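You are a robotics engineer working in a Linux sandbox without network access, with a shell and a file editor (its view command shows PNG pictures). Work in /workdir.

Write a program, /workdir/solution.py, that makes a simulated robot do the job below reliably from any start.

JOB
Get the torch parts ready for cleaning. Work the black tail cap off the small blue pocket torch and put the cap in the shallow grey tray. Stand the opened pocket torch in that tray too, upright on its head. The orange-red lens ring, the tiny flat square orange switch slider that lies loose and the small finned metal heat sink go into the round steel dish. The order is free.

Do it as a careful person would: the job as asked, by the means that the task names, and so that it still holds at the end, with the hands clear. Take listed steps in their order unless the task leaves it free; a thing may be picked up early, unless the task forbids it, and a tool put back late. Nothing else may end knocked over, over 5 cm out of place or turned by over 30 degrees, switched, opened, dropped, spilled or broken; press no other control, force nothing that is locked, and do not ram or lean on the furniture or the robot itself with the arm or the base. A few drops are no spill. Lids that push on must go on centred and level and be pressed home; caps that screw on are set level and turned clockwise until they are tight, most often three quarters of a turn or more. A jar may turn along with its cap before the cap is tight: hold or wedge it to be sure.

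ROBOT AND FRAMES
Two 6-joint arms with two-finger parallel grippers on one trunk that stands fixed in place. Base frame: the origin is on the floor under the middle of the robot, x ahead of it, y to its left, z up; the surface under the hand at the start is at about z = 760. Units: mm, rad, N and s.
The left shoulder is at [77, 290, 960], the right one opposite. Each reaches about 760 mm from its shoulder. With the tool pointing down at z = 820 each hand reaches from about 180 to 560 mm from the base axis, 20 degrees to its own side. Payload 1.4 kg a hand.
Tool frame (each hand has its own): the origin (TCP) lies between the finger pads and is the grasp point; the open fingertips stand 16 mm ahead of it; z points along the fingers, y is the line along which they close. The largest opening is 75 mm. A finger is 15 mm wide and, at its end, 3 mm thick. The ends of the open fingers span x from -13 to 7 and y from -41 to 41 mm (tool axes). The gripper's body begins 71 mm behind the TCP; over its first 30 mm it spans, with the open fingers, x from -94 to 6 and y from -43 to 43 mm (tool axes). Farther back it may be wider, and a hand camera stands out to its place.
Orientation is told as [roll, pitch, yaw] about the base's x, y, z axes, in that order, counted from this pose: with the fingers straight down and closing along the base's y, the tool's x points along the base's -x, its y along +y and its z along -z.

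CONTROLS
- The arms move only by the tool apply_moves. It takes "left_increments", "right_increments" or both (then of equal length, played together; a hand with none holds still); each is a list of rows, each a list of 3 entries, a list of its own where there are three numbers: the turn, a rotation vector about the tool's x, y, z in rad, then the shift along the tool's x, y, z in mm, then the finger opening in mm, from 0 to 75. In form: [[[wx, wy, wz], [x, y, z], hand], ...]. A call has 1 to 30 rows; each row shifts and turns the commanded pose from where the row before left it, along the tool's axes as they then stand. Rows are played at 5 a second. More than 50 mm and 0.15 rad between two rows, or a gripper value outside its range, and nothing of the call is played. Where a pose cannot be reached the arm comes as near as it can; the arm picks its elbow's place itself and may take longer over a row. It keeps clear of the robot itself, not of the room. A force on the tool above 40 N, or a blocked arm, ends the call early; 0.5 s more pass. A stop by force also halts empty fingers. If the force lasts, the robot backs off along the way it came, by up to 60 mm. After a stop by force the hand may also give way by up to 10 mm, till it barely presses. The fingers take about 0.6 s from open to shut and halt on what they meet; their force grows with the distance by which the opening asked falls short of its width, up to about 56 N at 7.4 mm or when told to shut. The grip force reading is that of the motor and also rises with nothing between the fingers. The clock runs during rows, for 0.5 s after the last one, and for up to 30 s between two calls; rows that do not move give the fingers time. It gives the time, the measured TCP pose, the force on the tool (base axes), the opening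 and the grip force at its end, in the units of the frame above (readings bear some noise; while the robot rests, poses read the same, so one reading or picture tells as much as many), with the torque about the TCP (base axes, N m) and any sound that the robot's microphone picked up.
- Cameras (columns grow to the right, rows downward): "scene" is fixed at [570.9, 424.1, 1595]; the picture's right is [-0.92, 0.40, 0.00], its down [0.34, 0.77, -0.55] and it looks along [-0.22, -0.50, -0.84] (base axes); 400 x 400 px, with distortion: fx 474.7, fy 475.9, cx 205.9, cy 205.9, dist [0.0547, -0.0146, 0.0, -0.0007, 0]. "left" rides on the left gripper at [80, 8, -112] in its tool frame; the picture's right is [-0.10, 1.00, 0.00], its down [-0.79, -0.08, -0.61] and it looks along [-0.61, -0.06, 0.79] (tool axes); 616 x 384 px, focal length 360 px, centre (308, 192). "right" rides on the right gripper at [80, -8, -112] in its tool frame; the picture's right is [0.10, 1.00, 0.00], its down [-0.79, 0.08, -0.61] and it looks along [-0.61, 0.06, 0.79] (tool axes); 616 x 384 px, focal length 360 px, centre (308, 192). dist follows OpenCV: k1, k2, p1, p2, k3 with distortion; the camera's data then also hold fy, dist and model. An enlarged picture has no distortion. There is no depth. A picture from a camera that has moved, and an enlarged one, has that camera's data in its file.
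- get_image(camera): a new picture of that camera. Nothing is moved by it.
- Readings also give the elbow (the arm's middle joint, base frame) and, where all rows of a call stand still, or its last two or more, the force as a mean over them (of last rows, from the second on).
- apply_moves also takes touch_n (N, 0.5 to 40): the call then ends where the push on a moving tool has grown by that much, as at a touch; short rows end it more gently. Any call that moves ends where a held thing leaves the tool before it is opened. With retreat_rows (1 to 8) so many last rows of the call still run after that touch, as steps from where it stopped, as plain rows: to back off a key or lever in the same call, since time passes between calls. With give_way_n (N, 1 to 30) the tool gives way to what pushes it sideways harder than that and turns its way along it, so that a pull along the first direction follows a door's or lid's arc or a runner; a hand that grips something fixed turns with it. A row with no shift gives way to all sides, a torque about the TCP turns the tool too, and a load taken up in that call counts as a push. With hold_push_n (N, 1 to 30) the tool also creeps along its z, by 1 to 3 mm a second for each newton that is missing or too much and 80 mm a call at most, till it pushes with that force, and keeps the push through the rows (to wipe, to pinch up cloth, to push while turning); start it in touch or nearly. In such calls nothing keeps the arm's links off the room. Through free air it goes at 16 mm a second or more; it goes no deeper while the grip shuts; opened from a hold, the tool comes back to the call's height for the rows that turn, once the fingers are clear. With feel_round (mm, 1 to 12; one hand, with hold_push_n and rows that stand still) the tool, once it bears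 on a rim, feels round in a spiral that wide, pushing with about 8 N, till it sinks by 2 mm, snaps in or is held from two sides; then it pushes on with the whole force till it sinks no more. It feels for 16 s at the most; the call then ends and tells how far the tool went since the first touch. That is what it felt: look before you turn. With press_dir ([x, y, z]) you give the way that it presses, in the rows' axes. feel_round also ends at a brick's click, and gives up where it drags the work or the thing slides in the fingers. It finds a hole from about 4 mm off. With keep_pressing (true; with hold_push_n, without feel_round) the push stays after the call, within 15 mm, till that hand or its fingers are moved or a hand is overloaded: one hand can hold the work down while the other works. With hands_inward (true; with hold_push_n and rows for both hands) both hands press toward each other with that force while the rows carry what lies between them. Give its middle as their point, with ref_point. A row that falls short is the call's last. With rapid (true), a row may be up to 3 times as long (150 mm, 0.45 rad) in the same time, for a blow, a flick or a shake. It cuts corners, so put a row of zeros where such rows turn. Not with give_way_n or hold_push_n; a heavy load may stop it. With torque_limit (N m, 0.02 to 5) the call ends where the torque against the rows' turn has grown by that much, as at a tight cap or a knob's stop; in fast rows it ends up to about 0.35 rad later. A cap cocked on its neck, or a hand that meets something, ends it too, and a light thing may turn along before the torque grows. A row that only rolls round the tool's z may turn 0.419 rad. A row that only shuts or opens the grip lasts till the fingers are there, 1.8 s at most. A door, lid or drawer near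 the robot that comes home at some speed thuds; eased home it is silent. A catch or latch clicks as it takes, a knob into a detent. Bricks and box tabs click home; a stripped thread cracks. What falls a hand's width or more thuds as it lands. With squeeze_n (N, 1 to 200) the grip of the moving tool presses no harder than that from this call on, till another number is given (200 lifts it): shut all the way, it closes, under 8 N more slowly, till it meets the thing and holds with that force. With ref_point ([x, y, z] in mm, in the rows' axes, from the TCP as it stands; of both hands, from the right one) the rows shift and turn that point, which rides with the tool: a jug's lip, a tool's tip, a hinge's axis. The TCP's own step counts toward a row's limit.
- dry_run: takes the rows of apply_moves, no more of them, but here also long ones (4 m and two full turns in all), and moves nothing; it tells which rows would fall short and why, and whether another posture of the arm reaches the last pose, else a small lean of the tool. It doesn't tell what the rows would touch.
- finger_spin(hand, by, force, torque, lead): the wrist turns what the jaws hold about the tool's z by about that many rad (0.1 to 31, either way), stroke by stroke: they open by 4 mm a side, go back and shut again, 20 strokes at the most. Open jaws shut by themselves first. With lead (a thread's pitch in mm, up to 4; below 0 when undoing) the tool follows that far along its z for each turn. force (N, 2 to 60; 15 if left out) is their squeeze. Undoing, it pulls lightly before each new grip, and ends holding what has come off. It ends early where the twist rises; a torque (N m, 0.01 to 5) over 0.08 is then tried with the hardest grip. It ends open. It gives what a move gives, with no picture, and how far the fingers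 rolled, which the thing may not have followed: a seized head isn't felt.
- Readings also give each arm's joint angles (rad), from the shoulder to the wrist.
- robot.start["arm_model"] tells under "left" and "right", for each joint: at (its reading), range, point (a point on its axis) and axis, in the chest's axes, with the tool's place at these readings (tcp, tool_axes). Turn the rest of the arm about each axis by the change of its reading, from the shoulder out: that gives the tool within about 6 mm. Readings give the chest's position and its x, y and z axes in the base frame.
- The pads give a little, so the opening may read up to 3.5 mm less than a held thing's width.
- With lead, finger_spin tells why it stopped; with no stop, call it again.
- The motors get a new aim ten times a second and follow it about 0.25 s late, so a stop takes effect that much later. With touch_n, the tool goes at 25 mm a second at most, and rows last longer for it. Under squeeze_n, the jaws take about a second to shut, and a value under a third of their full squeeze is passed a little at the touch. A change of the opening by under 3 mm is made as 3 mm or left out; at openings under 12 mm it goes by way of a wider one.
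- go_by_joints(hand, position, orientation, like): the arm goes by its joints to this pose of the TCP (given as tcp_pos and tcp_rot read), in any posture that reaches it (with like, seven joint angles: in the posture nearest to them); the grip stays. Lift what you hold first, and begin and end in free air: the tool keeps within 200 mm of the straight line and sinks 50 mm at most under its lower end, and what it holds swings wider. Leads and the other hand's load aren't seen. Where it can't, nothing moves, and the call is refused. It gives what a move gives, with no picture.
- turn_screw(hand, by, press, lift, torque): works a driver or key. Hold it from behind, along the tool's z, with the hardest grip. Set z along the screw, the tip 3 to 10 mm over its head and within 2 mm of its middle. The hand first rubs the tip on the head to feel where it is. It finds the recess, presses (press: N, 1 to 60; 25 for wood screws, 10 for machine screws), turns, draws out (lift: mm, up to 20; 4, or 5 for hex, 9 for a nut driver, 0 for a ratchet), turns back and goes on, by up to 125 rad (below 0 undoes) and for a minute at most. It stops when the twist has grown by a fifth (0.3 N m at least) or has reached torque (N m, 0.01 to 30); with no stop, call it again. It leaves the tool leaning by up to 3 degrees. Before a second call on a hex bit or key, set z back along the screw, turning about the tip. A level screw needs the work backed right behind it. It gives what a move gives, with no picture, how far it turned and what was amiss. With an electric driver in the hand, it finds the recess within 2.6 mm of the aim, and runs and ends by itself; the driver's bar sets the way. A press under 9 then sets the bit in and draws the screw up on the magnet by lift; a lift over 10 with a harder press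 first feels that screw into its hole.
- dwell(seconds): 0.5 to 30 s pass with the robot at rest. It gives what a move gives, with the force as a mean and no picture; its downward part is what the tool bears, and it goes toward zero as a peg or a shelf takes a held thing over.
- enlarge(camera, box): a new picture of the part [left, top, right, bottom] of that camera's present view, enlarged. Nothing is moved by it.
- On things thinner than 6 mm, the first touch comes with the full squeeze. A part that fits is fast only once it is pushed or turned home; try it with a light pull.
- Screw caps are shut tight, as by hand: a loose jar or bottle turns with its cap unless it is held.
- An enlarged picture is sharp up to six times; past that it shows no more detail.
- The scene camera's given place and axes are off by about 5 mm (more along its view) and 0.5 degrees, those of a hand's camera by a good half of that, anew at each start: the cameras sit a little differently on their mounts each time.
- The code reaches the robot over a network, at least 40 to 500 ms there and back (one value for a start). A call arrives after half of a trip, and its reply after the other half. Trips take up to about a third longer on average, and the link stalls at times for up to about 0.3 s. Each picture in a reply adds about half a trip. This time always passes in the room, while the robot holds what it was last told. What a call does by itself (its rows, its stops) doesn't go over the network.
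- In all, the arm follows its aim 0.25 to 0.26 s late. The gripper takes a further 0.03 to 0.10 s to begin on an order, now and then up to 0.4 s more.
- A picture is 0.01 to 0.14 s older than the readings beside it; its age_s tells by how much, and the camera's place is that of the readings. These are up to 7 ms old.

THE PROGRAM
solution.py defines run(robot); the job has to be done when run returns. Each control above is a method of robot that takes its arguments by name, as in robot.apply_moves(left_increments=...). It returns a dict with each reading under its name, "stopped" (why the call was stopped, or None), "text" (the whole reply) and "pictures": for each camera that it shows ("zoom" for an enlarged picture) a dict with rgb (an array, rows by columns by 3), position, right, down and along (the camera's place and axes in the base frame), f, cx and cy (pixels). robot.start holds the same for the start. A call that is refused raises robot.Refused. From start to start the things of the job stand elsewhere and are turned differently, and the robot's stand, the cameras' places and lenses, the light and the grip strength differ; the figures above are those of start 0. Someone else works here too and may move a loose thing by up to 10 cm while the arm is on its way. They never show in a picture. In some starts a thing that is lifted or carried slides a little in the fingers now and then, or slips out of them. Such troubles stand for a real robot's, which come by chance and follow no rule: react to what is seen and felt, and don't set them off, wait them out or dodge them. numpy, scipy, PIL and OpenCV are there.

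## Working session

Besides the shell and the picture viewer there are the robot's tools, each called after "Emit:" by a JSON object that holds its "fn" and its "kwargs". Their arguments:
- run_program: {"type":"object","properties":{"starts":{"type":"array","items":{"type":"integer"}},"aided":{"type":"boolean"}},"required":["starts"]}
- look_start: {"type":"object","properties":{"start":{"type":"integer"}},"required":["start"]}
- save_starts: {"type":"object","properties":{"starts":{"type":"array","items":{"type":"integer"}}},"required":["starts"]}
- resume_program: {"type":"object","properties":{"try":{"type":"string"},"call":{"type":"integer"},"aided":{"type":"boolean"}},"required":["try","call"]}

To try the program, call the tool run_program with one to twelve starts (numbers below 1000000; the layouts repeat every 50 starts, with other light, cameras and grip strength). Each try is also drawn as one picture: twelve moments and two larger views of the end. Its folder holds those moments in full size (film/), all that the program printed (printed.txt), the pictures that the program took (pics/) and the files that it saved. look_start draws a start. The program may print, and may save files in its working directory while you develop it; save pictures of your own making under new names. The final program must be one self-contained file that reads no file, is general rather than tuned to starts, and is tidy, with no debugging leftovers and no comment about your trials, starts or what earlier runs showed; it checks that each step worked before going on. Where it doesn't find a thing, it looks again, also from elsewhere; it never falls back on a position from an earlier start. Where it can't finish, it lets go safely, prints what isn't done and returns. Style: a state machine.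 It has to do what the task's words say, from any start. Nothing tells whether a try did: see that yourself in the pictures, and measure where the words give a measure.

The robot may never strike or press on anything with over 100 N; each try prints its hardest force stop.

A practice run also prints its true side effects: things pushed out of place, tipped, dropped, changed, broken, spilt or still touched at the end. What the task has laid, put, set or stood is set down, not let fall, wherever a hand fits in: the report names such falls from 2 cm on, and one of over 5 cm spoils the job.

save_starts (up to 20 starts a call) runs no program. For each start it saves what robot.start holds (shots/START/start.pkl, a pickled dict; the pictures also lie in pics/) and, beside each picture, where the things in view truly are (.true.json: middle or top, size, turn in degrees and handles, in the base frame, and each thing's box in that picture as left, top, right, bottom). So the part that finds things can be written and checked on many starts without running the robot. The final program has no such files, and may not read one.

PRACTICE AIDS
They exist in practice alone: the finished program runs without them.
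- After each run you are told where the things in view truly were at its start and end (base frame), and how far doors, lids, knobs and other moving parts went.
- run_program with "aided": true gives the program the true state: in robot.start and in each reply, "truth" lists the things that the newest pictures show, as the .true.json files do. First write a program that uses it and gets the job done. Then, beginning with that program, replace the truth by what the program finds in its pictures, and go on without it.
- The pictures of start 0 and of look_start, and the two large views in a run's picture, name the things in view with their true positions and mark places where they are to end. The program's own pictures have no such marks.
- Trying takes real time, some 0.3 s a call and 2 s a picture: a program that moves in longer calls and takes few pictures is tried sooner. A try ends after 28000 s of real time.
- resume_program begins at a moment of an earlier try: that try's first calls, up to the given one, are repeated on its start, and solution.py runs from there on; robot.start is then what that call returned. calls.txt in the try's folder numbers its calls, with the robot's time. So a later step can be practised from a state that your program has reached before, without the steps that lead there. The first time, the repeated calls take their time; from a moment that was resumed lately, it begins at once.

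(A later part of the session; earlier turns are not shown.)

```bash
            (left, top), (right, bottom) = corner, corner + side.astype(int)
            tile = self.rig.picture("scene", [left, top, right, bottom])
            gain = whole[top:bottom, left:right].mean(axis=(0, 1)) / (tile["rgb"].mean(axis=(0, 1)) + 0.1)
            layer = np.uint8(np.dstack([np.clip(tile["rgb"] * gain, 0, 255), np.ones(tile["rgb"].shape[:2])]))
            scale = f / tile["f"]
            shift = centre - 0.5 - scale * (np.array([tile["cx"], tile["cy"]]) - 0.5)
            cv2.warpAffine(layer, np.c_[scale * np.eye(2), shift], canvas.shape[1::-1], canvas,
                           cv2.INTER_LINEAR, cv2.BORDER_TRANSPARENT)
        return View(canvas[..., :3], self.whole.eye, self.whole.axes, f, centre, canvas[..., 3] > 0)


def likely_spots(view, shape):
    """Places where a small thing may lie, the likeliest first: patches of its size on a bare ground."""
    plan = Plan(view, AREA_LOW, AREA_HIGH, TABLE + shape.top / 2, 1.0)
    busy = np.minimum(plan.steepness / 5, 1)
    look = busy if shape.channel == "any" else view.sample(np.float32(view.colours[shape.channel]), plan.pixels)
    bare = (1 - busy) * (view.sample(view.grey, plan.pixels) > 85)

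    def mean(image, radii):
        return cv2.blur(image, (int(radii * shape.radius) | 1,) * 2)

    def around(image):
        return (4.6 ** 2 * mean(image, 4.6) - 3.0 ** 2 * mean(image, 3.0)) / (4.6 ** 2 - 3.0 ** 2)

    score = cv2.GaussianBlur((mean(look, 1.3) - around(look)) * np.minimum(around(bare) + 0.4, 1), (0, 0), 1.5)
    peaks = np.argwhere((score == ndimage.maximum_filter(score, 31)) & (score > 0.2))
    return [plan.place(cell[::-1]) - shape.middle for cell in sorted(peaks, key=lambda c: -score[tuple(c)])]


def find_thing(camera, view, forms, height_doubt):
    """A thing in one of these forms, as (form, fit), or None. Small things are checked in close-ups."""

    def best_of(picture, guess, within, least):
        found = []
        for form in forms:
            fit = locate(picture, form, Fit(guess), within, height_doubt)
            if fit and fit.support > least:
                found.append((form, fit))
                if fit.support > 0.8:
                    break
        return max(found, key=lambda item: item[1].support, default=None)

    if forms[0].radius > 16:
        return best_of(view, AREA_MIDDLE, (AREA_HIGH - AREA_LOW) / 2, 0.44 if forms[0].channel == "any" else 0.6)
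    for spot in likely_spots(view, forms[0])[:6]:
        found = best_of(camera.look(spot, 30), spot, 15, 0.75 if forms[0] is CAP else 0.62)
        if found:
            return found
    return None


def has_cap(view, form, fit):
    """Whether the torch that rests there has its cap on."""
    return colour_match(view, CAP, fit.carrying(form.posture).carrying(Fit(UP * Torch.BARREL_END))) > 0.55


E
cat > p4_plan.py <<'E'
# ---------------------------------------------------------------- choosing how the hand comes in

def filled(corners):
    """Points spread through the hull of these corners."""
    return np.vstack([np.linspace(a, b, 9) for i, a in enumerate(corners) for b in corners[:i]])


FINGER_POINTS = filled(Hand.FINGER)
BODY_POINTS = np.vstack([filled(np.array([[x, y, -71.0] for x in (-94, 6) for y in (-60, 60)])),
                         filled(np.array([[x, y, z] for x in (60, 96) for y in (-22, 22) for z in (-130.0, -96.0)]))])
TOE = np.array([Fingertips.CORNER, 0.0, Fingertips.END])

# Heights on the torch's axis, and the tool's points that are brought there.
HEAD_GRIP, CAP_GRIP, TWIST_GRIP, BARREL_GRIP = 9.0, 82.0, 79.0, 69.0
HEAD_PAD, TAIL_PAD, TWIST_PAD = np.array([-4.0, 0, 4]), np.array([-3.0, 0, 5]), np.array([-1.0, 0, 16])

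# How a resting thing is taken: the tool's azimuth counted from the thing's own, the width that the fingers meet,
# the point of the thing's floor where they meet it, and by how much they turn it as they shut.
Grip = namedtuple("Grip", "twist width anchor skew", defaults=(np.zeros(3), 0.0))


class Way:
    """A way for a hand to meet a spot: the tool's azimuth and lean, and the tool's point that comes to the spot."""

    def __init__(self, hand, spot, azimuth, lean, point, opening, cost, grip=None):
        self.hand, self.spot, self.azimuth, self.lean, self.point = hand, spot, azimuth, lean, point
        self.opening, self.cost, self.grip = opening, cost, grip

    def pose(self):
        R = tool_axes(self.azimuth, self.lean)
        return self.spot - R @ self.point, R

    def within_reach(self, spare):
        p, R = self.pose()
        return self.hand.reaches(p, R, spare) and self.hand.reaches(drawn_back(p, R), R)

    def clearance(self, obstacles):
        """The least gap to other things. A load comes straight down, an empty hand along its fingers."""
        p, R = self.pose()
        finger = FINGER_POINTS + [0, self.opening / 2, 0]
        points = np.vstack([finger, finger * [1, -1, 1], BODY_POINTS])
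        if self.hand.load and not self.grip:
            points = np.vstack([points, self.hand.held.place(self.hand.load.hull)])
        else:
            points = np.vstack([points - UP * back for back in (0, 12, 25, 45, 70)])
        lowest = (p + BODY_POINTS @ R.T)[:, 2].min() - TABLE
        return min([lowest] + [shape.gaps(fit.local(p + points @ R.T)).min() for shape, fit in obstacles])


def best_way(ways, obstacles):
    """The cheapest way, with a price on coming near other things or the end of the arm's reach. None if none goes."""
    best, best_cost = None, np.inf
    for way in sorted(ways, key=lambda w: w.cost):
        if way.cost >= best_cost:
            break
        cost = way.cost + 0.3 * max(16 - way.clearance(obstacles), 0) ** 2
        for spare, price in ((12, 80), (28, 18), (45, 0)):
            if cost + price < best_cost and way.within_reach(spare):
                best, best_cost = way, cost + price
    return best


def tail_grip_point(height, lean):
    """Where the torch's foot lies in the frame of a tool that holds it at this height with this lean."""
    return TAIL_PAD + height * np.array([np.sin(lean), 0, np.cos(lean)])


def toe_point(lean):
    """Where a low thing's foot lies in the frame of a tool whose fingertips stand on the table beside it."""
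    return TOE + 5 * np.cos(2 * lean) * np.array([-np.cos(lean), 0, np.sin(lean)])


def ways_to_tail(hand, torch, fit, cost):
    """Ways to take the standing torch by its upper end."""
    height = CAP_GRIP if torch.capped else BARREL_GRIP
    return [Way(hand, fit.p, hand.azimuth(fit.p) + deg(side), deg(lean), tail_grip_point(height, deg(lean)),
                Hand.OPEN, cost + abs(lean - 28) + abs(side) / 3, Grip(0.0, 24.5, UP * height))
            for lean in range(20, 46, 5) for side in range(-45, 46, 15)]


def ways_to_pinch(hand, fit, grips, leans, best_lean, cost):
    """Ways to take a low thing with the fingertips on the table."""
    ways = []
    for grip in grips:
        spot = fit.place(grip.anchor)
        ahead = hand.azimuth(spot)
        side = wrapped(fit.yaw + grip.twist - ahead)
        for lean, room in product(leans, (25, 15) if abs(side) < deg(112) else ()):
            opening = min(grip.width + room + 40 * abs(grip.skew), Hand.OPEN)
            price = abs(lean - best_lean) + 8 * abs(side) + 40 * abs(grip.skew) + grip.width - room / 2
            ways.append(Way(hand, spot, ahead + side, deg(lean), toe_point(deg(lean)), opening, cost + price, grip))
    return ways


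def ways_to_take(hands, form, fit):
    """Ways to take a resting thing. The first of the hands is the one that should have it."""
    leans, ways = range(10, 51, 5), []
    for hand, cost in zip(hands, (0, 100)):
        if isinstance(form, Torch):
            ways += ways_to_tail(hand, form, fit, cost)
        elif isinstance(form.thing, Torch):
            head, barrel = form.posture.place(np.outer([HEAD_GRIP, form.thing.top - 14], UP)) * [1, 1, 0]
            across = [Grip(deg(end - skew), 25.5, barrel, deg(skew)) for end in (0, 180) for skew in range(-45, 46, 15)]
            ways += ways_to_pinch(hand, fit, across, leans, 28, 130 + cost / 5)
            if hand.side == "left":
                ways += ways_to_pinch(hand, fit, [Grip(0.0, 35.0, head)], (0, 5, 10, 15), 0, 0)
        else:
            twists = deg(np.arange(0, 360, 15 if form.round else 90))
            grips = [Grip(twist, np.ptp(form.hull @ level(twist + np.pi / 2))) for twist in twists]
            ways += ways_to_pinch(hand, fit, grips, leans, 14, cost)
    return ways


def ways_to_put(hand, spots, leans, best_lean, room, sides=(-30, 0, 30)):
    """Ways to set the load down at these spots, which are given with their costs. Angles are in degrees."""
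    points = {lean: hand.resting_point(tool_axes(0, deg(lean))) for lean in leans}
    return [Way(hand, spot, hand.azimuth(spot) + deg(side), deg(lean), points[lean],
                min(hand.load_width + room, Hand.OPEN), cost + abs(lean - best_lean) + abs(side) / 3)
            for (spot, cost), lean, side in product(spots, leans, sides)]


def viewing_pose(hand, place, azimuth, ahead):
    """A pose, as upright as the arm allows, that aims the fingers so many mm short of a place on the table."""
    for lean in deg(np.arange(5, 51, 5)):
        R = tool_axes(azimuth, lean)
        p = drawn_back(place - R @ [-ahead, 0, 0], R, CRUISE + 20)
        if hand.reaches(p, R, 35):
            return p, R
    raise Trouble(f"out of the {hand.side} arm's reach")


E
python3 - <<'E'
s=open('p0_head.py').read()
s=s.replace("from collections import Counter\n","from collections import Counter, namedtuple\nfrom itertools import product\n")
open('p0_head.py','w').write(s)
s=open('p2_hand.py').read()
s=s.replace('''        return Fit(self.p + self.R @ self.held.p, self.R @ self.held.R)
''','''        return Fit(*self.pose).carrying(self.held)

    def resting_point(self, R):
        """The tool's point that lies under the load's middle, level with its lowest point, at this orientation."""
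        hull = self.held.place(self.load.hull) @ R.T
        return R.T @ np.r_[(hull.min(axis=0) + hull.max(axis=0))[:2] / 2, hull[:, 2].min()]
''')
s=s.replace('''    def reaches(self, p, R, margin=0.08):
        return self.chain.inverse(p, R)[1] > margin
''','''    def reaches(self, p, R, spare=0.0):
        """Whether the arm reaches a pose, with so many mm to spare."""
        return self.chain.inverse(p + spare * level(self.azimuth(p)), R)[1] > 0.08
''')
s=s.replace('''        if self.p[2] < CRUISE - 10:
            self.move(drawn_back(self.p, self.R), self.R)
''','''        """Goes up to the cruising height: straight up where the arm can, else back along the fingers."""
        p, R = self.pose
        if p[2] < CRUISE - 10:
            above = np.r_[p[:2], CRUISE]
            self.move(above if self.reaches(above, R, 30) else drawn_back(p, R), R)
''')
s=s.replace('''        """Shuts the fingers on a thing of this width, which stands level when the tool has this lean."""''','''        """Shuts the fingers on a thing of this width, which can be set down with the tool at this lean."""''')
s=s.replace("if not -4.5 < opening - width < 2.0:","if not -4.5 < opening - width < max(2.0, 0.2 * width):")
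s=s.replace("lowest = self.p[2] - distance - 18","lowest = self.p[2] - distance - 25")
s=s.replace("        for _ in range(8):\n            before = self.p","        for _ in range(12):\n            before = self.p")
s=s.replace("Fit(np.zeros(3), np.eye(3))","Fit(np.zeros(3))").replace("Fit([x, y, 0], np.eye(3))","Fit([x, y, 0])")
s=s.replace('''        return View(picture["rgb"], picture["position"] + R @ self.camera_shift, axes, picture["f"], centre, usable)
''','''        return View(picture["rgb"], picture["position"] + R @ self.camera_shift, axes, picture["f"], centre, usable)

''')
open('p2_hand.py','w').write(s.rstrip('\n')+'\n\n\n')
E
cat > p5_job.py <<'E'
# ---------------------------------------------------------------- the job

NAMES = {CAPPED_TORCH: "the pocket torch", OPEN_TORCH: "the opened pocket torch", CAP: "the tail cap",
         SLIDER: "the switch slider", HEAT_SINK: "the heat sink", RING: "the lens ring",
         DISH: "the steel dish", TRAY: "the tray"}
PARTS = (SLIDER, HEAT_SINK, RING)
GOALS = {CAP: TRAY, CAPPED_TORCH: TRAY, OPEN_TORCH: TRAY, SLIDER: DISH, HEAT_SINK: DISH, RING: DISH}
SQUEEZE = {CAP: 45.0, CAPPED_TORCH: 200.0, OPEN_TORCH: 200.0, SLIDER: 20.0, HEAT_SINK: 30.0, RING: 20.0}
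MOST_EFFORT = 12

# Places of the left hand (the right one's are mirrored): out of the fixed camera's way, the same with a load
# and therefore over the table, and to look from (with the tool's azimuth).
PARKING = np.array([[230.0, 400.0, 980.0], [260.0, 190.0, 1000.0]])
WAITING = np.array([[430.0, 420.0, 930.0], [430.0, 140.0, 930.0]])
LOOKOUTS = [([300.0, 130.0, 1000.0], 0), ([300.0, 320.0, 1000.0], 0), ([460.0, 330.0, 950.0], -60),
            ([400.0, 120.0, 930.0], -20)]

# The torch is opened in the air, tilted, with the left hand on its head and the right hand on its tail.
MEETING, MEETING_AZIMUTH, MEETING_TILT = np.array([460.0, -30.0, 850.0]), deg(60), deg(40)
MEETING_AXIS = -tool_axes(MEETING_AZIMUTH, MEETING_TILT)[:, 2]
HEAD_GRIP_AXES = turn(MEETING_AXIS * deg(30)) @ (tool_axes(MEETING_AZIMUTH, MEETING_TILT)[:, ::-1] * [1, -1, 1])
ASIDE = np.array([0.0, 100.0, 10.0])
STROKE, MOST_STROKES, TEST_PULL = (deg(90), deg(-45)), 10, 16.0
IN_HAND = [10, 10, 10, 0.2, 0.2, 0.2]


class Job:
    """A state machine: each state is a method that does one step, checks it and returns the next state.

    A state whose check fails raises Trouble, which leads to the state `recover`.
    """

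    def __init__(self, robot):
        self.rig = Rig(robot)
        self.troubles = Trouble, robot.Refused, np.linalg.LinAlgError, cv2.error, ValueError
        self.left, self.right = self.hands = Hand(self.rig, "left"), Hand(self.rig, "right")
        self.overview = Overview(self.rig)
        self.torch = self.thing = CAPPED_TORCH  # the torch as it is now, and the thing that is being dealt with
        self.hand = self.right                  # the hand that deals with it
        self.seen = {}                          # thing: (form, fit), for those that rest
        self.placed = set()                     # things that were seen in their vessel from close by
        self.effort = Counter()                 # tries and setbacks, by thing
        self.tail = None                        # the torch in the left hand, as the right hand's camera sees it
        self.strokes = 0

    def run(self):
        state = self.prepare
        while state:
            try:
                state = state()
            except self.troubles as trouble:
                print(f"{state.__name__}: {trouble}")
                self.effort[self.thing] += 1
                state = self.recover if self.effort[self.thing] < 2 * MOST_EFFORT else self.finish

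    # ------------------------------------------------------------ looking

    def prepare(self):
        for hand in self.hands:
            if not hand.calibrate_camera():
                hand.grip(Hand.OPEN - 25)
                hand.calibrate_camera()
        return self.survey

    def survey(self):
        """Finds what is not in a hand with the fixed camera, a second time with the arms elsewhere if need be."""
        loads = [hand.load for hand in self.hands]
        self.seen = {}
        for choice in (0, 1):
            for hand in self.hands:
                self.park(hand, choice)
            view = self.overview.look()
            for thing in (TRAY, DISH, self.torch, RING, HEAT_SINK, CAP, SLIDER):
                if thing not in loads and not (thing is CAP and self.torch.capped):
                    self.find(thing, self.overview, view, 0.3)
            if all(thing in self.seen or thing in loads for thing in (TRAY, DISH, *self.open_tasks())):
                break
        return self.choose

    def search(self):
        """Looks with the hands' cameras for the thing in question or its vessel."""
        vessel = GOALS[self.thing]
        sought = self.thing if vessel in self.seen else vessel
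        if sought in PARTS and self.look_into_dish(self.left):
            return self.choose
        for hand in (self.left, self.right) if vessel is DISH else (self.right, self.left):
            for place, azimuth in [] if hand.load else LOOKOUTS:
                hand.asked_opening = Hand.OPEN
                hand.fly(place * hand.mirror, tool_axes(deg(azimuth) * hand.mirror[1]))
                if self.find(sought, hand, hand.look(), 6.0):
                    self.park(hand)
                    return self.choose
            self.park(hand)
        self.effort[self.thing] += MOST_EFFORT // 3
        raise Trouble(f"{NAMES[sought]} is not to be seen")

    def find(self, thing, camera, view, height_doubt):
        """Notes where a thing rests, and hides it in the view. Returns whether it was found."""
        hidden_in_dish = thing in PARTS and thing in self.placed
        found = self.seen.get(thing) or find_thing(camera, view, [thing] if hidden_in_dish else FORMS[thing],
                                                   height_doubt)
        if found is None:
            return False
        if thing is self.torch and camera is self.overview and not any(hand.load is CAP for hand in self.hands):
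            index = FORMS[thing].index(found[0])
            self.seen.pop(thing, None)
            thing = self.torch = CAPPED_TORCH if has_cap(view, *found) else OPEN_TORCH
            found = FORMS[thing][index], found[1]
        self.seen[thing] = found
        if not isinstance(thing, Vessel):
            view.hide(*found)
        return True

    def look_into_dish(self, hand):
        """Checks from above whether the part in question lies in the dish."""
        dish = self.where(DISH)
        hand.asked_opening = Hand.OPEN
        hand.fly(*viewing_pose(hand, dish.p, hand.azimuth(dish.p), 5))
        dish = self.sight(hand, DISH, dish, 45)
        if shows_in_dish(hand.look(dish.p + DISH.middle, DISH.radius), self.thing, dish):
            self.placed.add(self.thing)
        return self.thing in self.placed

    @staticmethod
    def sight(hand, form, guess, within, height_doubt=6.0):
        """A resting thing as the hand's camera sees it."""
        view = hand.look(guess.place(form.middle), max(form.radius, form.top / 2) + within + 10)
        if hand.load:
            view.hide(hand.load, hand.carried)
        fit = locate(view, form, guess, within, height_doubt, known=True)
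        if fit is None or flat_distance(fit.p, guess.p) > 1.5 * within:
            raise Trouble(f"{NAMES[form.thing]} is not where it was")
        return fit

    def sight_held(self, hand, guess):
        """The torch in either hand as this hand's camera sees it."""
        for radius in (90, 200):
            view = hand.look(guess.place(self.torch.middle), radius)
            fit = find_coloured(view, self.torch, guess, IN_HAND, 45, on_table=False)
            if fit:
                return fit
        raise Trouble(f"{NAMES[self.torch]} is not to be seen in the hand")

    # ------------------------------------------------------------ deciding

    def where(self, thing):
        if thing not in self.seen:
            raise Trouble(f"{NAMES[thing]} is not to be seen")
        return self.seen[thing][1]

    def others(self, *but):
        return [found for thing, found in self.seen.items() if thing not in but]

    def is_done(self, thing):
        if thing not in self.seen or GOALS[thing] not in self.seen:
            return thing in self.placed
        (form, fit), vessel = self.seen[thing], GOALS[thing]
        return vessel.holds(self.where(vessel).local(fit.p)) > 6 and (form is OPEN_TORCH or thing is not self.torch)

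    def open_tasks(self):
        things = (CAPPED_TORCH, *PARTS) if self.torch.capped else (CAP, OPEN_TORCH, *PARTS)
        return [thing for thing in things if not self.is_done(thing)]

    def choose(self):
        """Goes on with what a hand holds, or else turns to the next thing."""
        for self.hand in (self.right, self.left):
            if self.hand.load:
                self.thing = self.hand.load
                return self.next_with_load()
        tasks = [thing for thing in self.open_tasks() if self.effort[thing] < MOST_EFFORT]
        if not tasks:
            return self.finish
        self.thing = min(tasks, key=lambda thing: self.effort[thing] // 4)
        self.placed.discard(self.thing)
        return self.take if self.thing in self.seen and GOALS[self.thing] in self.seen else self.search

    def next_with_load(self):
        hand = self.hand
        if self.effort[self.thing] >= MOST_EFFORT:
            return self.lay_aside
        if GOALS[self.thing] not in self.seen:
            return self.search
        if self.thing is not self.torch:
            return self.put
        if hand is self.left and np.linalg.norm(hand.held.p - HEAD_PAD) < 25 and hand.held.axis[0] < -0.8:
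            return self.face_cap if self.torch.capped else self.take_barrel
        if hand is self.right and hand.held.axis[2] < -0.5 and hand.held.axis[0] < 0.3:
            return self.hand_over if self.torch.capped else self.put
        return self.lay_aside

    # ------------------------------------------------------------ taking

    def take(self):
        """Picks up the thing in question from where it rests."""
        self.effort[self.thing] += 1
        form, fit = self.seen[self.thing]
        hands = self.hands if self.thing in PARTS else self.hands[::-1]
        way = best_way(ways_to_take(hands, form, fit), self.others(self.thing))
        if way is None:
            raise Trouble(f"{NAMES[self.thing]} is out of reach")
        self.hand = hand = way.hand
        self.park(self.other(hand))
        hand.asked_opening = way.opening
        p, R = way.pose()
        hand.fly(drawn_back(p, R, max(CRUISE, p[2] + 70)), R)
        fit = (self.reach_for_tail if isinstance(form, Torch) else self.reach_down)(way, form, fit)
        hand.grasp(self.thing, fit.carrying(form.posture), way.grip.width, SQUEEZE[self.thing], way.lean)
        del self.seen[self.thing]
        p, R = hand.pose
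        hand.move(p + UP * 40 - R[:, 2] * (0 if hand.reaches(p + UP * 40, R, 30) else 25), R)
        hand.check_load()
        return self.choose

    def reach_for_tail(self, way, torch, fit):
        """Brings the open fingers round the standing torch's upper end, looking on the way."""
        hand = way.hand
        for step, back in enumerate((35, 0, 0, 0, 0)):
            fit = self.sight(hand, torch, fit, 20 if step else 50)
            if step > 1 and np.linalg.norm(fit.place(way.grip.anchor) - hand.p - hand.R @ TAIL_PAD) < 3:
                break
            R = swing(UP, fit.axis) @ way.pose()[1]
            hand.move(fit.p - R @ way.point - R[:, 2] * back, R, 5.0 if back else 2.0)
        return fit

    def reach_down(self, way, form, fit):
        """Stands the open fingers on the table beside a low thing. Returns how it will lie between them."""
        hand, grip = way.hand, way.grip

        def aim():
            way.spot = fit.place(grip.anchor)
            if not form.round:
                way.azimuth += wrapped(fit.yaw + grip.twist - way.azimuth, np.pi)
            return way.pose()

        fit = self.sight(hand, form, fit, 50)
        p, R = aim()
        hand.move(drawn_back(p, R, p[2] + form.top + 25), R)
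        fit = self.sight(hand, form, fit, 20)
        for tries_left in (3, 2, 1, 0):
            p, R = aim()
            hand.move(p + UP * 12, R, 2.5)
            if not hand.touch_down(12):
                raise Trouble("the table was not felt")
            eye, table = hand.eye, (hand.p + hand.R @ TOE)[2]
            fit = Fit(eye + (fit.p - eye) * (eye[2] - table) / (eye[2] - fit.p[2]), fit.R)
            try:
                fit = self.sight(hand, form, fit, 15, 0.5 if form.top < 25 else 6.0)
            except Trouble:
                break
            miss = (aim()[0] - hand.p) * [1, 1, 0]
            print("miss", miss, table - TABLE, np.degrees(wrapped(way.azimuth - heading(-hand.R[:, 0]))))
            if not tries_left or (abs(miss @ level(way.azimuth)) < 3.5 and np.linalg.norm(miss) < 5):
                break
            hand.move(hand.p + UP * 14, hand.R, 6.0)
        R = turn(-UP * grip.skew) @ fit.R
        return Fit(fit.place(grip.anchor) - R @ grip.anchor, R)

    # ------------------------------------------------------------ opening the torch

    def hand_over(self):
        """The left hand takes the torch, by its head, from the right one."""
        giver, taker = self.right, self.left
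        self.present(giver, tool_axes(MEETING_AZIMUTH, MEETING_TILT + giver.load_lean))
        giver.note_load(self.sight_held(giver, giver.carried))
        torch, R = giver.carried, HEAD_GRIP_AXES
        taker.asked_opening = Hand.OPEN
        taker.fly(torch.place(UP * HEAD_GRIP) - R @ HEAD_PAD - R[:, 2] * 75, R)
        torch = self.close_in(taker, torch, HEAD_GRIP, HEAD_PAD, lambda fit: swing(R[:, 0], -fit.axis) @ R, (40, 0))
        taker.grasp(self.torch, torch, 35, SQUEEZE[self.torch], 0.0)
        giver.release(Hand.OPEN)
        giver.move(giver.p - giver.R[:, 2] * 65, giver.R)
        taker.check_load()
        return self.choose

    @staticmethod
    def present(hand, R):
        """Holds the torch at the meeting place, with the tool turned about like this."""
        R = swing(R @ hand.held.axis, MEETING_AXIS) @ R
        p = MEETING - R @ hand.held.p
        if np.linalg.norm(hand.p - p) > 35 or np.linalg.norm(turn_vector(hand.R.T @ R)) > 0.3:
            hand.fly(p, R)
        hand.check_load()

    def face_torch(self, lean):
        """Brings the right hand before the tail of the torch in the left hand. Returns the tool's axes there."""
        self.right.rise()
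        self.present(self.left, HEAD_GRIP_AXES)
        self.tail, R = self.left.carried, tool_axes(MEETING_AZIMUTH, MEETING_TILT + lean)
        self.right.asked_opening = 60.0
        self.right.fly(self.tail.place(UP * (self.torch.top - 8)) - R @ TAIL_PAD - R[:, 2] * 65, R)
        return R

    def close_in(self, hand, torch, height, pad, axes, distances):
        """Brings the tool's pad point to a height on the axis of the torch in the other hand, looking on the way."""
        for step in range(len(distances) + 3):
            torch = self.sight_held(hand, torch)
            target, R = torch.place(UP * height), axes(torch)
            if step >= len(distances) and np.linalg.norm(target - hand.p - hand.R @ pad) < 2.7:
                break
            back = distances[min(step, len(distances) - 1)]
            hand.move(target - R @ pad - R[:, 2] * back, R, 5.0 if back else 1.8)
        return torch

    @staticmethod
    def twist_pose(torch, roll, back=0.0):
        """The right tool on the torch's axis with its fingertips round the cap."""
        R = swing(MEETING_AXIS, torch.axis) @ tool_axes(MEETING_AZIMUTH, MEETING_TILT, roll)
        return torch.place(UP * (TWIST_GRIP + back)) - R @ TWIST_PAD, R

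    def roll_round(self, start, end):
        rolls = np.linspace(start, end, int(abs(end - start) / 0.13) + 2)[1:]
        self.right.run([self.twist_pose(self.tail, roll) for roll in rolls])

    def face_cap(self):
        self.face_torch(deg(30))
        self.tail = self.sight_held(self.right, self.tail)
        self.right.travel(*self.twist_pose(self.tail, STROKE[0], 30))
        self.strokes = 0
        return self.twist_cap

    def twist_cap(self):
        """Grips the cap and turns it anticlockwise by one stroke."""
        hand = self.right
        self.left.check_load()
        self.tail = self.close_in(hand, self.tail, TWIST_GRIP, TWIST_PAD,
                                  lambda fit: self.twist_pose(fit, STROKE[0])[1], (0,) if self.strokes else (15, 0))
        hand.grasp(CAP, self.tail.carrying(Fit(UP * Torch.BARREL_END)), 24.7, SQUEEZE[CAP], deg(10))
        self.strokes += 1
        self.roll_round(*STROKE)
        return self.pull_cap

    def pull_cap(self):
        """Tries with a light pull whether the cap is off, and else lets go of it for another stroke."""
        hand, axis = self.right, self.tail.axis
        apart = (hand.p - self.left.p) @ axis
        hand.move(hand.p + axis * TEST_PULL, hand.R)
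        hand.check_load()
        self.left.check_load()
        print("gain", round((hand.p - self.left.p) @ axis - apart, 1), hand.opening)
        if (hand.p - self.left.p) @ axis - apart > 0.55 * TEST_PULL:
            self.torch = self.left.load = OPEN_TORCH
            hand.move(hand.p + axis * 35, hand.R)
            self.sight_held(hand, self.tail)
            return self.choose
        hand.move(hand.p - axis * TEST_PULL, hand.R)
        hand.release(60.0)
        if self.strokes >= MOST_STROKES:
            raise Trouble("the cap does not come off")
        self.roll_round(*STROKE[::-1])
        return self.twist_cap

    def take_barrel(self):
        """The right hand takes the opened torch from the left one, at a lean with which it can stand it in the tray."""
        hand, giver = self.right, self.left
        way = best_way([Way(hand, spot, hand.azimuth(spot) + deg(side), deg(lean),
                            tail_grip_point(BARREL_GRIP, deg(lean)), 60, cost + abs(lean - 28) + abs(side) / 3)
                        for (spot, cost), lean, side in product(self.tray_spots(), range(25, 46, 5), (-30, 0, 30))],
                       self.others())
        if way is None:
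            raise Trouble("the tray is out of reach")
        R = self.face_torch(way.lean)
        torch = self.close_in(hand, self.tail, BARREL_GRIP, TAIL_PAD,
                              lambda fit: swing(MEETING_AXIS, fit.axis) @ R, (30, 0))
        hand.grasp(self.torch, torch, 24, SQUEEZE[self.torch], way.lean)
        giver.release(Hand.OPEN)
        giver.move(giver.p - giver.R[:, 2] * 75, giver.R)
        self.park(giver)
        hand.check_load()
        return self.choose

    # ------------------------------------------------------------ setting down

    def tray_spots(self):
        """Free spots on the tray's floor, with their costs: best toward its ends."""
        tray = self.where(TRAY)
        spots = [(tray.place([x, y, TRAY.floor]), 0.1 * (45 - abs(x) + abs(y)))
                 for x in (-45, -20, 0, 20, 45) for y in (-20, 0, 20)]
        return [(spot, cost + sum(max(65 - flat_distance(spot, fit.p), 0) for _, fit in self.others(TRAY)))
                for spot, cost in spots]

    def way_into_vessel(self):
        hand, thing = self.hand, self.thing
        if thing is self.torch:
            lean = np.degrees(hand.load_lean)
            return best_way(ways_to_put(hand, self.tray_spots(), [lean], lean, 36), self.others())
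        if thing is CAP:
            return best_way(ways_to_put(hand, self.tray_spots(), range(10, 46, 5), 10, 20), self.others())
        floor = self.where(DISH).p + UP * (DISH.floor + 1)
        best = {SLIDER: 8, HEAT_SINK: -8, RING: 4}[thing]
        spots = [(floor + level(hand.azimuth(floor)) * ahead, abs(ahead - best)) for ahead in range(-8, 9, 4)]
        return best_way(ways_to_put(hand, spots, range(15, 51, 5), 20, 9), self.others(*PARTS))

    def put(self):
        """Sets the load down in its vessel and looks whether it is there."""
        hand, thing, vessel = self.hand, self.thing, GOALS[self.thing]
        way = self.way_into_vessel()
        if way is None:
            return self.hand_over if thing is self.torch else self.lay_aside
        if hand is self.right and self.left.load and flat_distance(self.left.p, MEETING) < 60:
            self.left.move(self.left.p + ASIDE, self.left.R)
        fit = self.where(vessel)
        spot = fit.local(way.spot)
        hand.fly(*viewing_pose(hand, fit.p, way.azimuth, 55 if vessel is TRAY else 0))
        hand.check_load()
        fit = self.sight(hand, vessel, fit, 50)
        hand.travel(*self.resting_pose(way, fit.place(spot) + UP * (vessel.top + 20)), 8.0)
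        closer = self.sight(hand, vessel, fit, 20)
        fit = closer if vessel is DISH else fit
        load = self.set_down(way, fit.place(spot), vessel.top + 20)
        if vessel is DISH:
            if not self.look_into_dish(hand):
                raise Trouble(f"{NAMES[thing]} is not to be seen in the dish")
        else:
            self.sight(hand, thing, load, 25)
            self.placed.add(thing)
            self.seen[thing] = thing, Fit(way.spot)
        return self.choose if self.other(hand).load else self.survey

    def resting_pose(self, way, spot):
        """The tool's pose at which its load rests on the spot. A torch that is to stand is looked at and set upright."""
        hand, R = way.hand, way.pose()[1]
        if hand.load is self.torch and (R @ hand.held.axis)[2] > 0.7:
            hand.note_load(self.sight_held(hand, hand.carried))
            R = swing(R @ hand.held.axis, UP) @ R
        return spot - R @ hand.resting_point(R), R

    def set_down(self, way, spot, lift):
        """Lowers the load until it rests, lets go and lifts the hand. Returns where the load was left."""
        hand = way.hand
        p, R = self.resting_pose(way, spot)
        hand.move(p + UP * 22, R, 4.0)
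        if not hand.touch_down(22):
            raise Trouble(f"nothing was felt under {NAMES[hand.load]}")
        hand.check_load()
        left_at = hand.p + hand.R @ hand.resting_point(hand.R)
        print("miss down", left_at - spot, np.degrees(hand.carried.axis))
        hand.release(way.opening)
        hand.move(hand.p + UP * lift, R)
        return Fit(left_at)

    def lay_aside(self):
        """Sets the load down on a free spot that both hands reach; a lying torch with its head toward the left arm."""
        hand = self.hand
        spots = [np.array([x, y, TABLE]) for x in range(420, 511, 30) for y in range(-240, 241, 30)]
        spots = [(spot, max(flat_distance(spot, h.chain.base) for h in self.hands) / 5) for spot in spots
                 if DISH not in self.seen or flat_distance(spot, self.where(DISH).p) > DISH.radius]
        lean = np.degrees(hand.load_lean)
        ways = ways_to_put(hand, spots, [lean], lean, 25, range(-90, 91, 30))
        for way in ways if hand.load is self.torch else ():
            tail = way.pose()[1] @ hand.held.axis
            if tail[2] < 0.7:
                way.cost += 60 * max(angle_between(tail, level(self.left.azimuth(way.spot))) - deg(40), 0) ** 2
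        way = best_way(ways, self.others())
        if way is None:
            raise Trouble(f"there is no room for {NAMES[self.thing]}")
        self.park(self.other(hand))
        hand.fly(*self.resting_pose(way, way.spot + UP * 70))
        self.set_down(way, way.spot, 50)
        return self.survey

    # ------------------------------------------------------------ setbacks and the end

    def other(self, hand):
        return self.left if hand is self.right else self.right

    @staticmethod
    def park(hand, choice=0):
        place = (WAITING if hand.load else PARKING)[choice] * hand.mirror
        if np.linalg.norm(hand.p - place) > 25:
            hand.fly(place, tool_axes(hand.azimuth(place), hand.load_lean if hand.load else 0.0))

    def recover(self):
        """Works out what the hands still hold, and draws the empty ones back."""
        on_cap = self.right.load is CAP and self.torch.capped
        for hand in self.hands:
            if not hand.holds():
                hand.load = None
        if on_cap and self.left.load and self.right.load:
            return self.pull_cap if self.effort[self.thing] < MOST_EFFORT else self.finish
        if on_cap and self.right.load:
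            self.sort_out_cap()
        elif on_cap and self.left.load:
            self.torch = self.left.load = OPEN_TORCH
        if self.left.load is self.right.load:
            self.right.load = None
        for hand in self.hands:
            if not hand.load and np.linalg.norm(hand.p - PARKING[0] * hand.mirror) > 25:
                hand.release(hand.opening + 20)
                hand.move(hand.p - hand.R[:, 2] * 50, hand.R)
        return self.survey

    def sort_out_cap(self):
        """The left hand has lost the torch while the right one had the cap: sees whether the torch hangs on it."""
        hand = self.right
        try:
            hand.note_load(self.sight_held(hand, hand.carried.carrying(Fit(-UP * Torch.BARREL_END))))
            hand.load, hand.load_lean = CAPPED_TORCH, 0.0
        except Trouble:
            self.torch = OPEN_TORCH

    def finish(self):
        """Lets go of whatever is still held, clears the hands away and tells what is not done."""
        if self.left.load and self.right.load is CAP and self.torch.capped:
            self.right.load = None
        for hand in (self.right, self.left):
            try:
                if hand.holds():
                    self.park(hand, 1)
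                    hand.touch_down(hand.carried.place(hand.load.hull)[:, 2].min() - TABLE)
                hand.release(Hand.OPEN)
                self.park(hand)
            except self.troubles as trouble:
                print(f"finish: {trouble}")
        for thing in self.open_tasks():
            if thing is CAPPED_TORCH:
                print("not done: the pocket torch is not opened, and it and its cap are not in the tray")
            else:
                print(f"not done: {NAMES[thing]} is not in {NAMES[GOALS[thing]]}, or was not seen there")
        return None


def run(robot):
    Job(robot).run()
E
python3 - <<'E'
s=open('/workdir/dev/p2_hand.py').read()
s=s.replace("        self.rig, self.side = rig, side\n","        self.rig, self.side = rig, side\n        self.mirror = np.array([1.0, 1.0 if side == \"left\" else -1.0, 1.0])\n")
open('/workdir/dev/p2_hand.py','w').write(s)
s=open('/workdir/dev/p3_scene.py').read()
s+='''def shows_in_dish(view, part, dish):
    """Whether the view into the dish shows this part."""
    floor = Fit(dish.p + UP * DISH.floor)
    if part.channel == "any":
        return any(find_outlined(view, form, floor, 30, form.yaws, 0.4).support > 0.3 for form in FORMS[part])
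    mouth = cv2.fillConvexPoly(np.zeros(view.usable.shape, np.uint8), np.int32(view.project(dish.place(DISH.mouth))), 1)
    return np.count_nonzero(view.colours[part.channel] & (mouth > 0)) > 0.3 * painted(view, part, floor).sum()


'''
open('/workdir/dev/p3_scene.py','w').write(s)
s=open('/workdir/dev/dbg.py').read()
s=s.replace("n=NAMES[shape].split()[-1];","fi=FORMS[shape.thing].index(shape);n=NAMES[shape.thing].split()[-1]+(str(fi) if fi else '');").replace("view.usable,NAMES[shape],","view.usable,(NAMES[shape.thing],fi),")
s=s.replace("if view.rgb.shape[1]<=616 or f is None:","if view.rgb.shape[1]<=616 or f is None or isinstance(shape.thing,Torch):")
a=s.index("def best_way(");b=s.index("def wrap(")
s=s[:a]+'''def best_way(ways,obs):
    w=_best(ways,obs)
    if w: note(' way',w.hand.side,w.spot,'az',round(np.degrees(w.azimuth)),round(np.degrees(w.azimuth-w.hand.azimuth(w.spot))),'lean',round(np.degrees(w.lean)),'op %.0f'%w.opening,'gap %.0f'%w.clearance(obs),w.grip and (round(w.grip.width),round(np.degrees(w.grip.skew))))
    return w
_hc,_sd=has_cap,shows_in_dish
def has_cap(view,form,fit):
    note(' capmatch %.2f'%colour_match(view,CAP,fit.carrying(form.posture).carrying(Fit(UP*76))));return _hc(view,form,fit)
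def shows_in_dish(view,part,dish):
    r=_sd(view,part,dish);note(' indish',NAMES[part],r);base=f'dbg/{len(LOG):03d}_indish';cv2.imwrite(base+'.jpg',draw(view,[(DISH,dish)]))
    pickle.dump((np.uint8(np.clip(view.rgb,0,255)),view.eye,view.axes,view.f,view.centre,view.usable,(NAMES[part],0),(dish.p,dish.R),(),{},'indish',None),open(base+'.pkl','wb'));return r
'''+s[b:]
a=s.index("for n,f in list(vars(Job)");b=s.index("_run=run")
s=s[:a]+"for n in 'prepare survey search take hand_over face_cap twist_cap pull_cap take_barrel put lay_aside recover finish'.split(): wrap(n)\n"+s[b:]
s=s.replace("note('==',name);","note('==',name,NAMES[self.thing][4:]);")
open('/workdir/dev/dbg.py','w').write(s)
s=open('/workdir/dev/rp.py').read()
s=s.replace("BY[name],","(BY[name] if isinstance(name,str) else FORMS[BY[name[0]]][name[1]]),")
open('/workdir/dev/rp.py','w').write(s)
E
sh b.sh; cat > t8.py <<'E'
from rp import *
st=pickle.load(open('/workdir/shots/10/start.pkl','rb'))
class Rb: start=st
rig=Rig(Rb)
x,y,z=tool_axes(MEETING_AZIMUTH,MEETING_TILT).T
print(np.abs(HEAD_GRIP_AXES-turn(-z*deg(30))@np.array([z,-y,x]).T).max())
for side in('left','right'):
    h=Hand(rig,side)
    print([h.reaches(p*h.mirror,tool_axes(deg(a)*h.mirror[1]),20) for p,a in LOOKOUTS],[[h.reaches(p*h.mirror,tool_axes(h.azimuth(p*h.mirror),deg(l)),20) for l in (0,25,50)] for p in WAITING])
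import time
for f in glob.glob('/workdir/runs/017_start1[78]/dbg/*torch.pkl'):
    v,sh,g,a,k,fn,res=load(f)
    if v.eye[2]>1200:
        t0=time.time();r=find_thing(None,v,FORMS[CAPPED_TORCH],.3)
        print(f[-30:],r and (FORMS[CAPPED_TORCH].index(r[0]),r[1].p,round(np.degrees(r[1].yaw)),round(r[1].support,2),colour_match(v,CAP,r[1].carrying(r[0].posture).carrying(Fit(UP*76))).round(2)),round(time.time()-t0,1))
E
python3 t8.py
```

```text
0.0
[True, True, True, True] [[True, True, True], [False, True, True]]
[True, True, True, True] [[True, True, True], [False, True, True]]
/017_start18/dbg/112_torch.pkl (1, array([ 542.72, -212.66,  759.79]), -135, np.float64(0.74), np.float64(0.64)) 1.1
/017_start18/dbg/078_torch.pkl (1, array([ 542.68, -212.65,  759.77]), -134, np.float64(0.74), np.float64(0.65)) 1.1
/017_start18/dbg/061_torch.pkl (1, array([ 542.7 , -212.65,  759.8 ]), -135, np.float64(0.73), np.float64(0.64)) 1.1
/017_start18/dbg/129_torch.pkl (1, array([ 542.71, -212.62,  759.8 ]), -135, np.float64(0.72), np.float64(0.64)) 1.1
/017_start18/dbg/095_torch.pkl (1, array([ 542.68, -212.63,  759.79]), -135, np.float64(0.73), np.float64(0.64)) 1.1
/017_start18/dbg/146_torch.pkl (1, array([ 542.73, -212.65,  759.79]), -135, np.float64(0.73), np.float64(0.64)) 1.0
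/017_start17/dbg/086_torch.pkl (1, array([521.39,  -2.5 , 759.8 ]), 22, np.float64(0.81), np.float64(0.68)) 1.4
/017_start17/dbg/064_torch.pkl (1, array([521.38,  -2.52, 759.8 ]), 21, np.float64(0.81), np.float64(0.68)) 1.4
/017_start17/dbg/053_torch.pkl (1, array([521.38,  -2.46, 759.79]), 22, np.float64(0.81), np.float64(0.68)) 1.4
/017_start17/dbg/031_torch.pkl (1, array([521.37,  -2.52, 759.8 ]), 21, np.float64(0.81), np.float64(0.68)) 1.4
/017_start17/dbg/042_torch.pkl (1, array([521.32,  -2.53, 759.81]), 21, np.float64(0.78), np.float64(0.68)) 1.4
/017_start17/dbg/075_torch.pkl (1, array([521.34,  -2.51, 759.81]), 21, np.float64(0.81), np.float64(0.68)) 1.4
```

```bash
cd /workdir/dev; wc -l p*.py dbg.py; cat b.sh; cat p0_head.py
```

```text
  100 p0_head.py
  545 p1_view.py
  288 p2_hand.py
  108 p3_scene.py
  131 p4_plan.py
  523 p5_job.py
   63 dbg.py
 1758 total
cd /workdir/dev; cat p[0-5]_*.py dbg.py $1 > ../solution.py; python3 -m py_compile ../solution.py
"""Get the torch parts ready for cleaning.

Poses are (position, rotation matrix) in the base frame, in mm and rad.
"""
from collections import Counter, namedtuple
from itertools import product

import cv2
import numpy as np
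from scipy import ndimage
from scipy.spatial.transform import Rotation

TABLE = 760.0
CRUISE = TABLE + 135.0
UP = np.array([0.0, 0.0, 1.0])
DOWNWARD = np.diag([-1.0, 1.0, -1.0])
deg = np.radians


class Trouble(Exception):
    """A step did not work out."""


# ---------------------------------------------------------------- geometry

def unit(v):
    v = np.asarray(v, float)
    return v / (np.linalg.norm(v, axis=-1, keepdims=True) + 1e-12)


def turn(vector):
    """Rotation matrix of a rotation vector."""
    return cv2.Rodrigues(np.asarray(vector, float))[0]


def turn_vector(matrix):
    return Rotation.from_matrix(matrix).as_rotvec()


def swing(a, b):
    """The smallest rotation that takes direction a to direction b."""
    a, b = unit(a), unit(b)
    return turn(unit(np.cross(a, b)) * angle_between(a, b))


def angle_between(a, b):
    return float(np.arccos(np.clip(unit(a) @ unit(b), -1, 1)))


def heading(v):
    return float(np.arctan2(v[1], v[0]))


def level(azimuth):
    return np.array([np.cos(azimuth), np.sin(azimuth), 0.0])


def wrapped(angle, period=2 * np.pi):
    return (angle + period / 2) % period - period / 2


def circle(radius, z, count=48):
    a = np.linspace(0, 2 * np.pi, count, endpoint=False)
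    return np.c_[radius * np.cos(a), radius * np.sin(a), np.full(count, float(z))]


def rounded_rectangle(length, width, radius, z):
    rim = circle(radius, z, 16) @ turn(UP * np.pi / 16).T
    return rim + np.sign(rim) * [length / 2 - radius, width / 2 - radius, 0]


def flat_distance(a, b):
    return float(np.hypot(a[0] - b[0], a[1] - b[1]))


class Fit:
    """Where a thing's foot is, how it is turned, and how well a picture confirms that."""

    def __init__(self, p, R=np.eye(3), support=0.0, shown=0.0):
        self.p, self.R, self.support, self.shown = np.asarray(p, float), R, support, shown

    def place(self, points):
        return np.asarray(points, float) @ self.R.T + self.p

    def local(self, points):
        return (points - self.p) @ self.R

    def carrying(self, inner):
        """The pose of something whose pose is given in this one's frame."""
        return Fit(self.place(inner.p), self.R @ inner.R)

    @property
    def axis(self):
        return self.R[:, 2]

    @property
    def yaw(self):
        return heading(self.R[:, 0])
```

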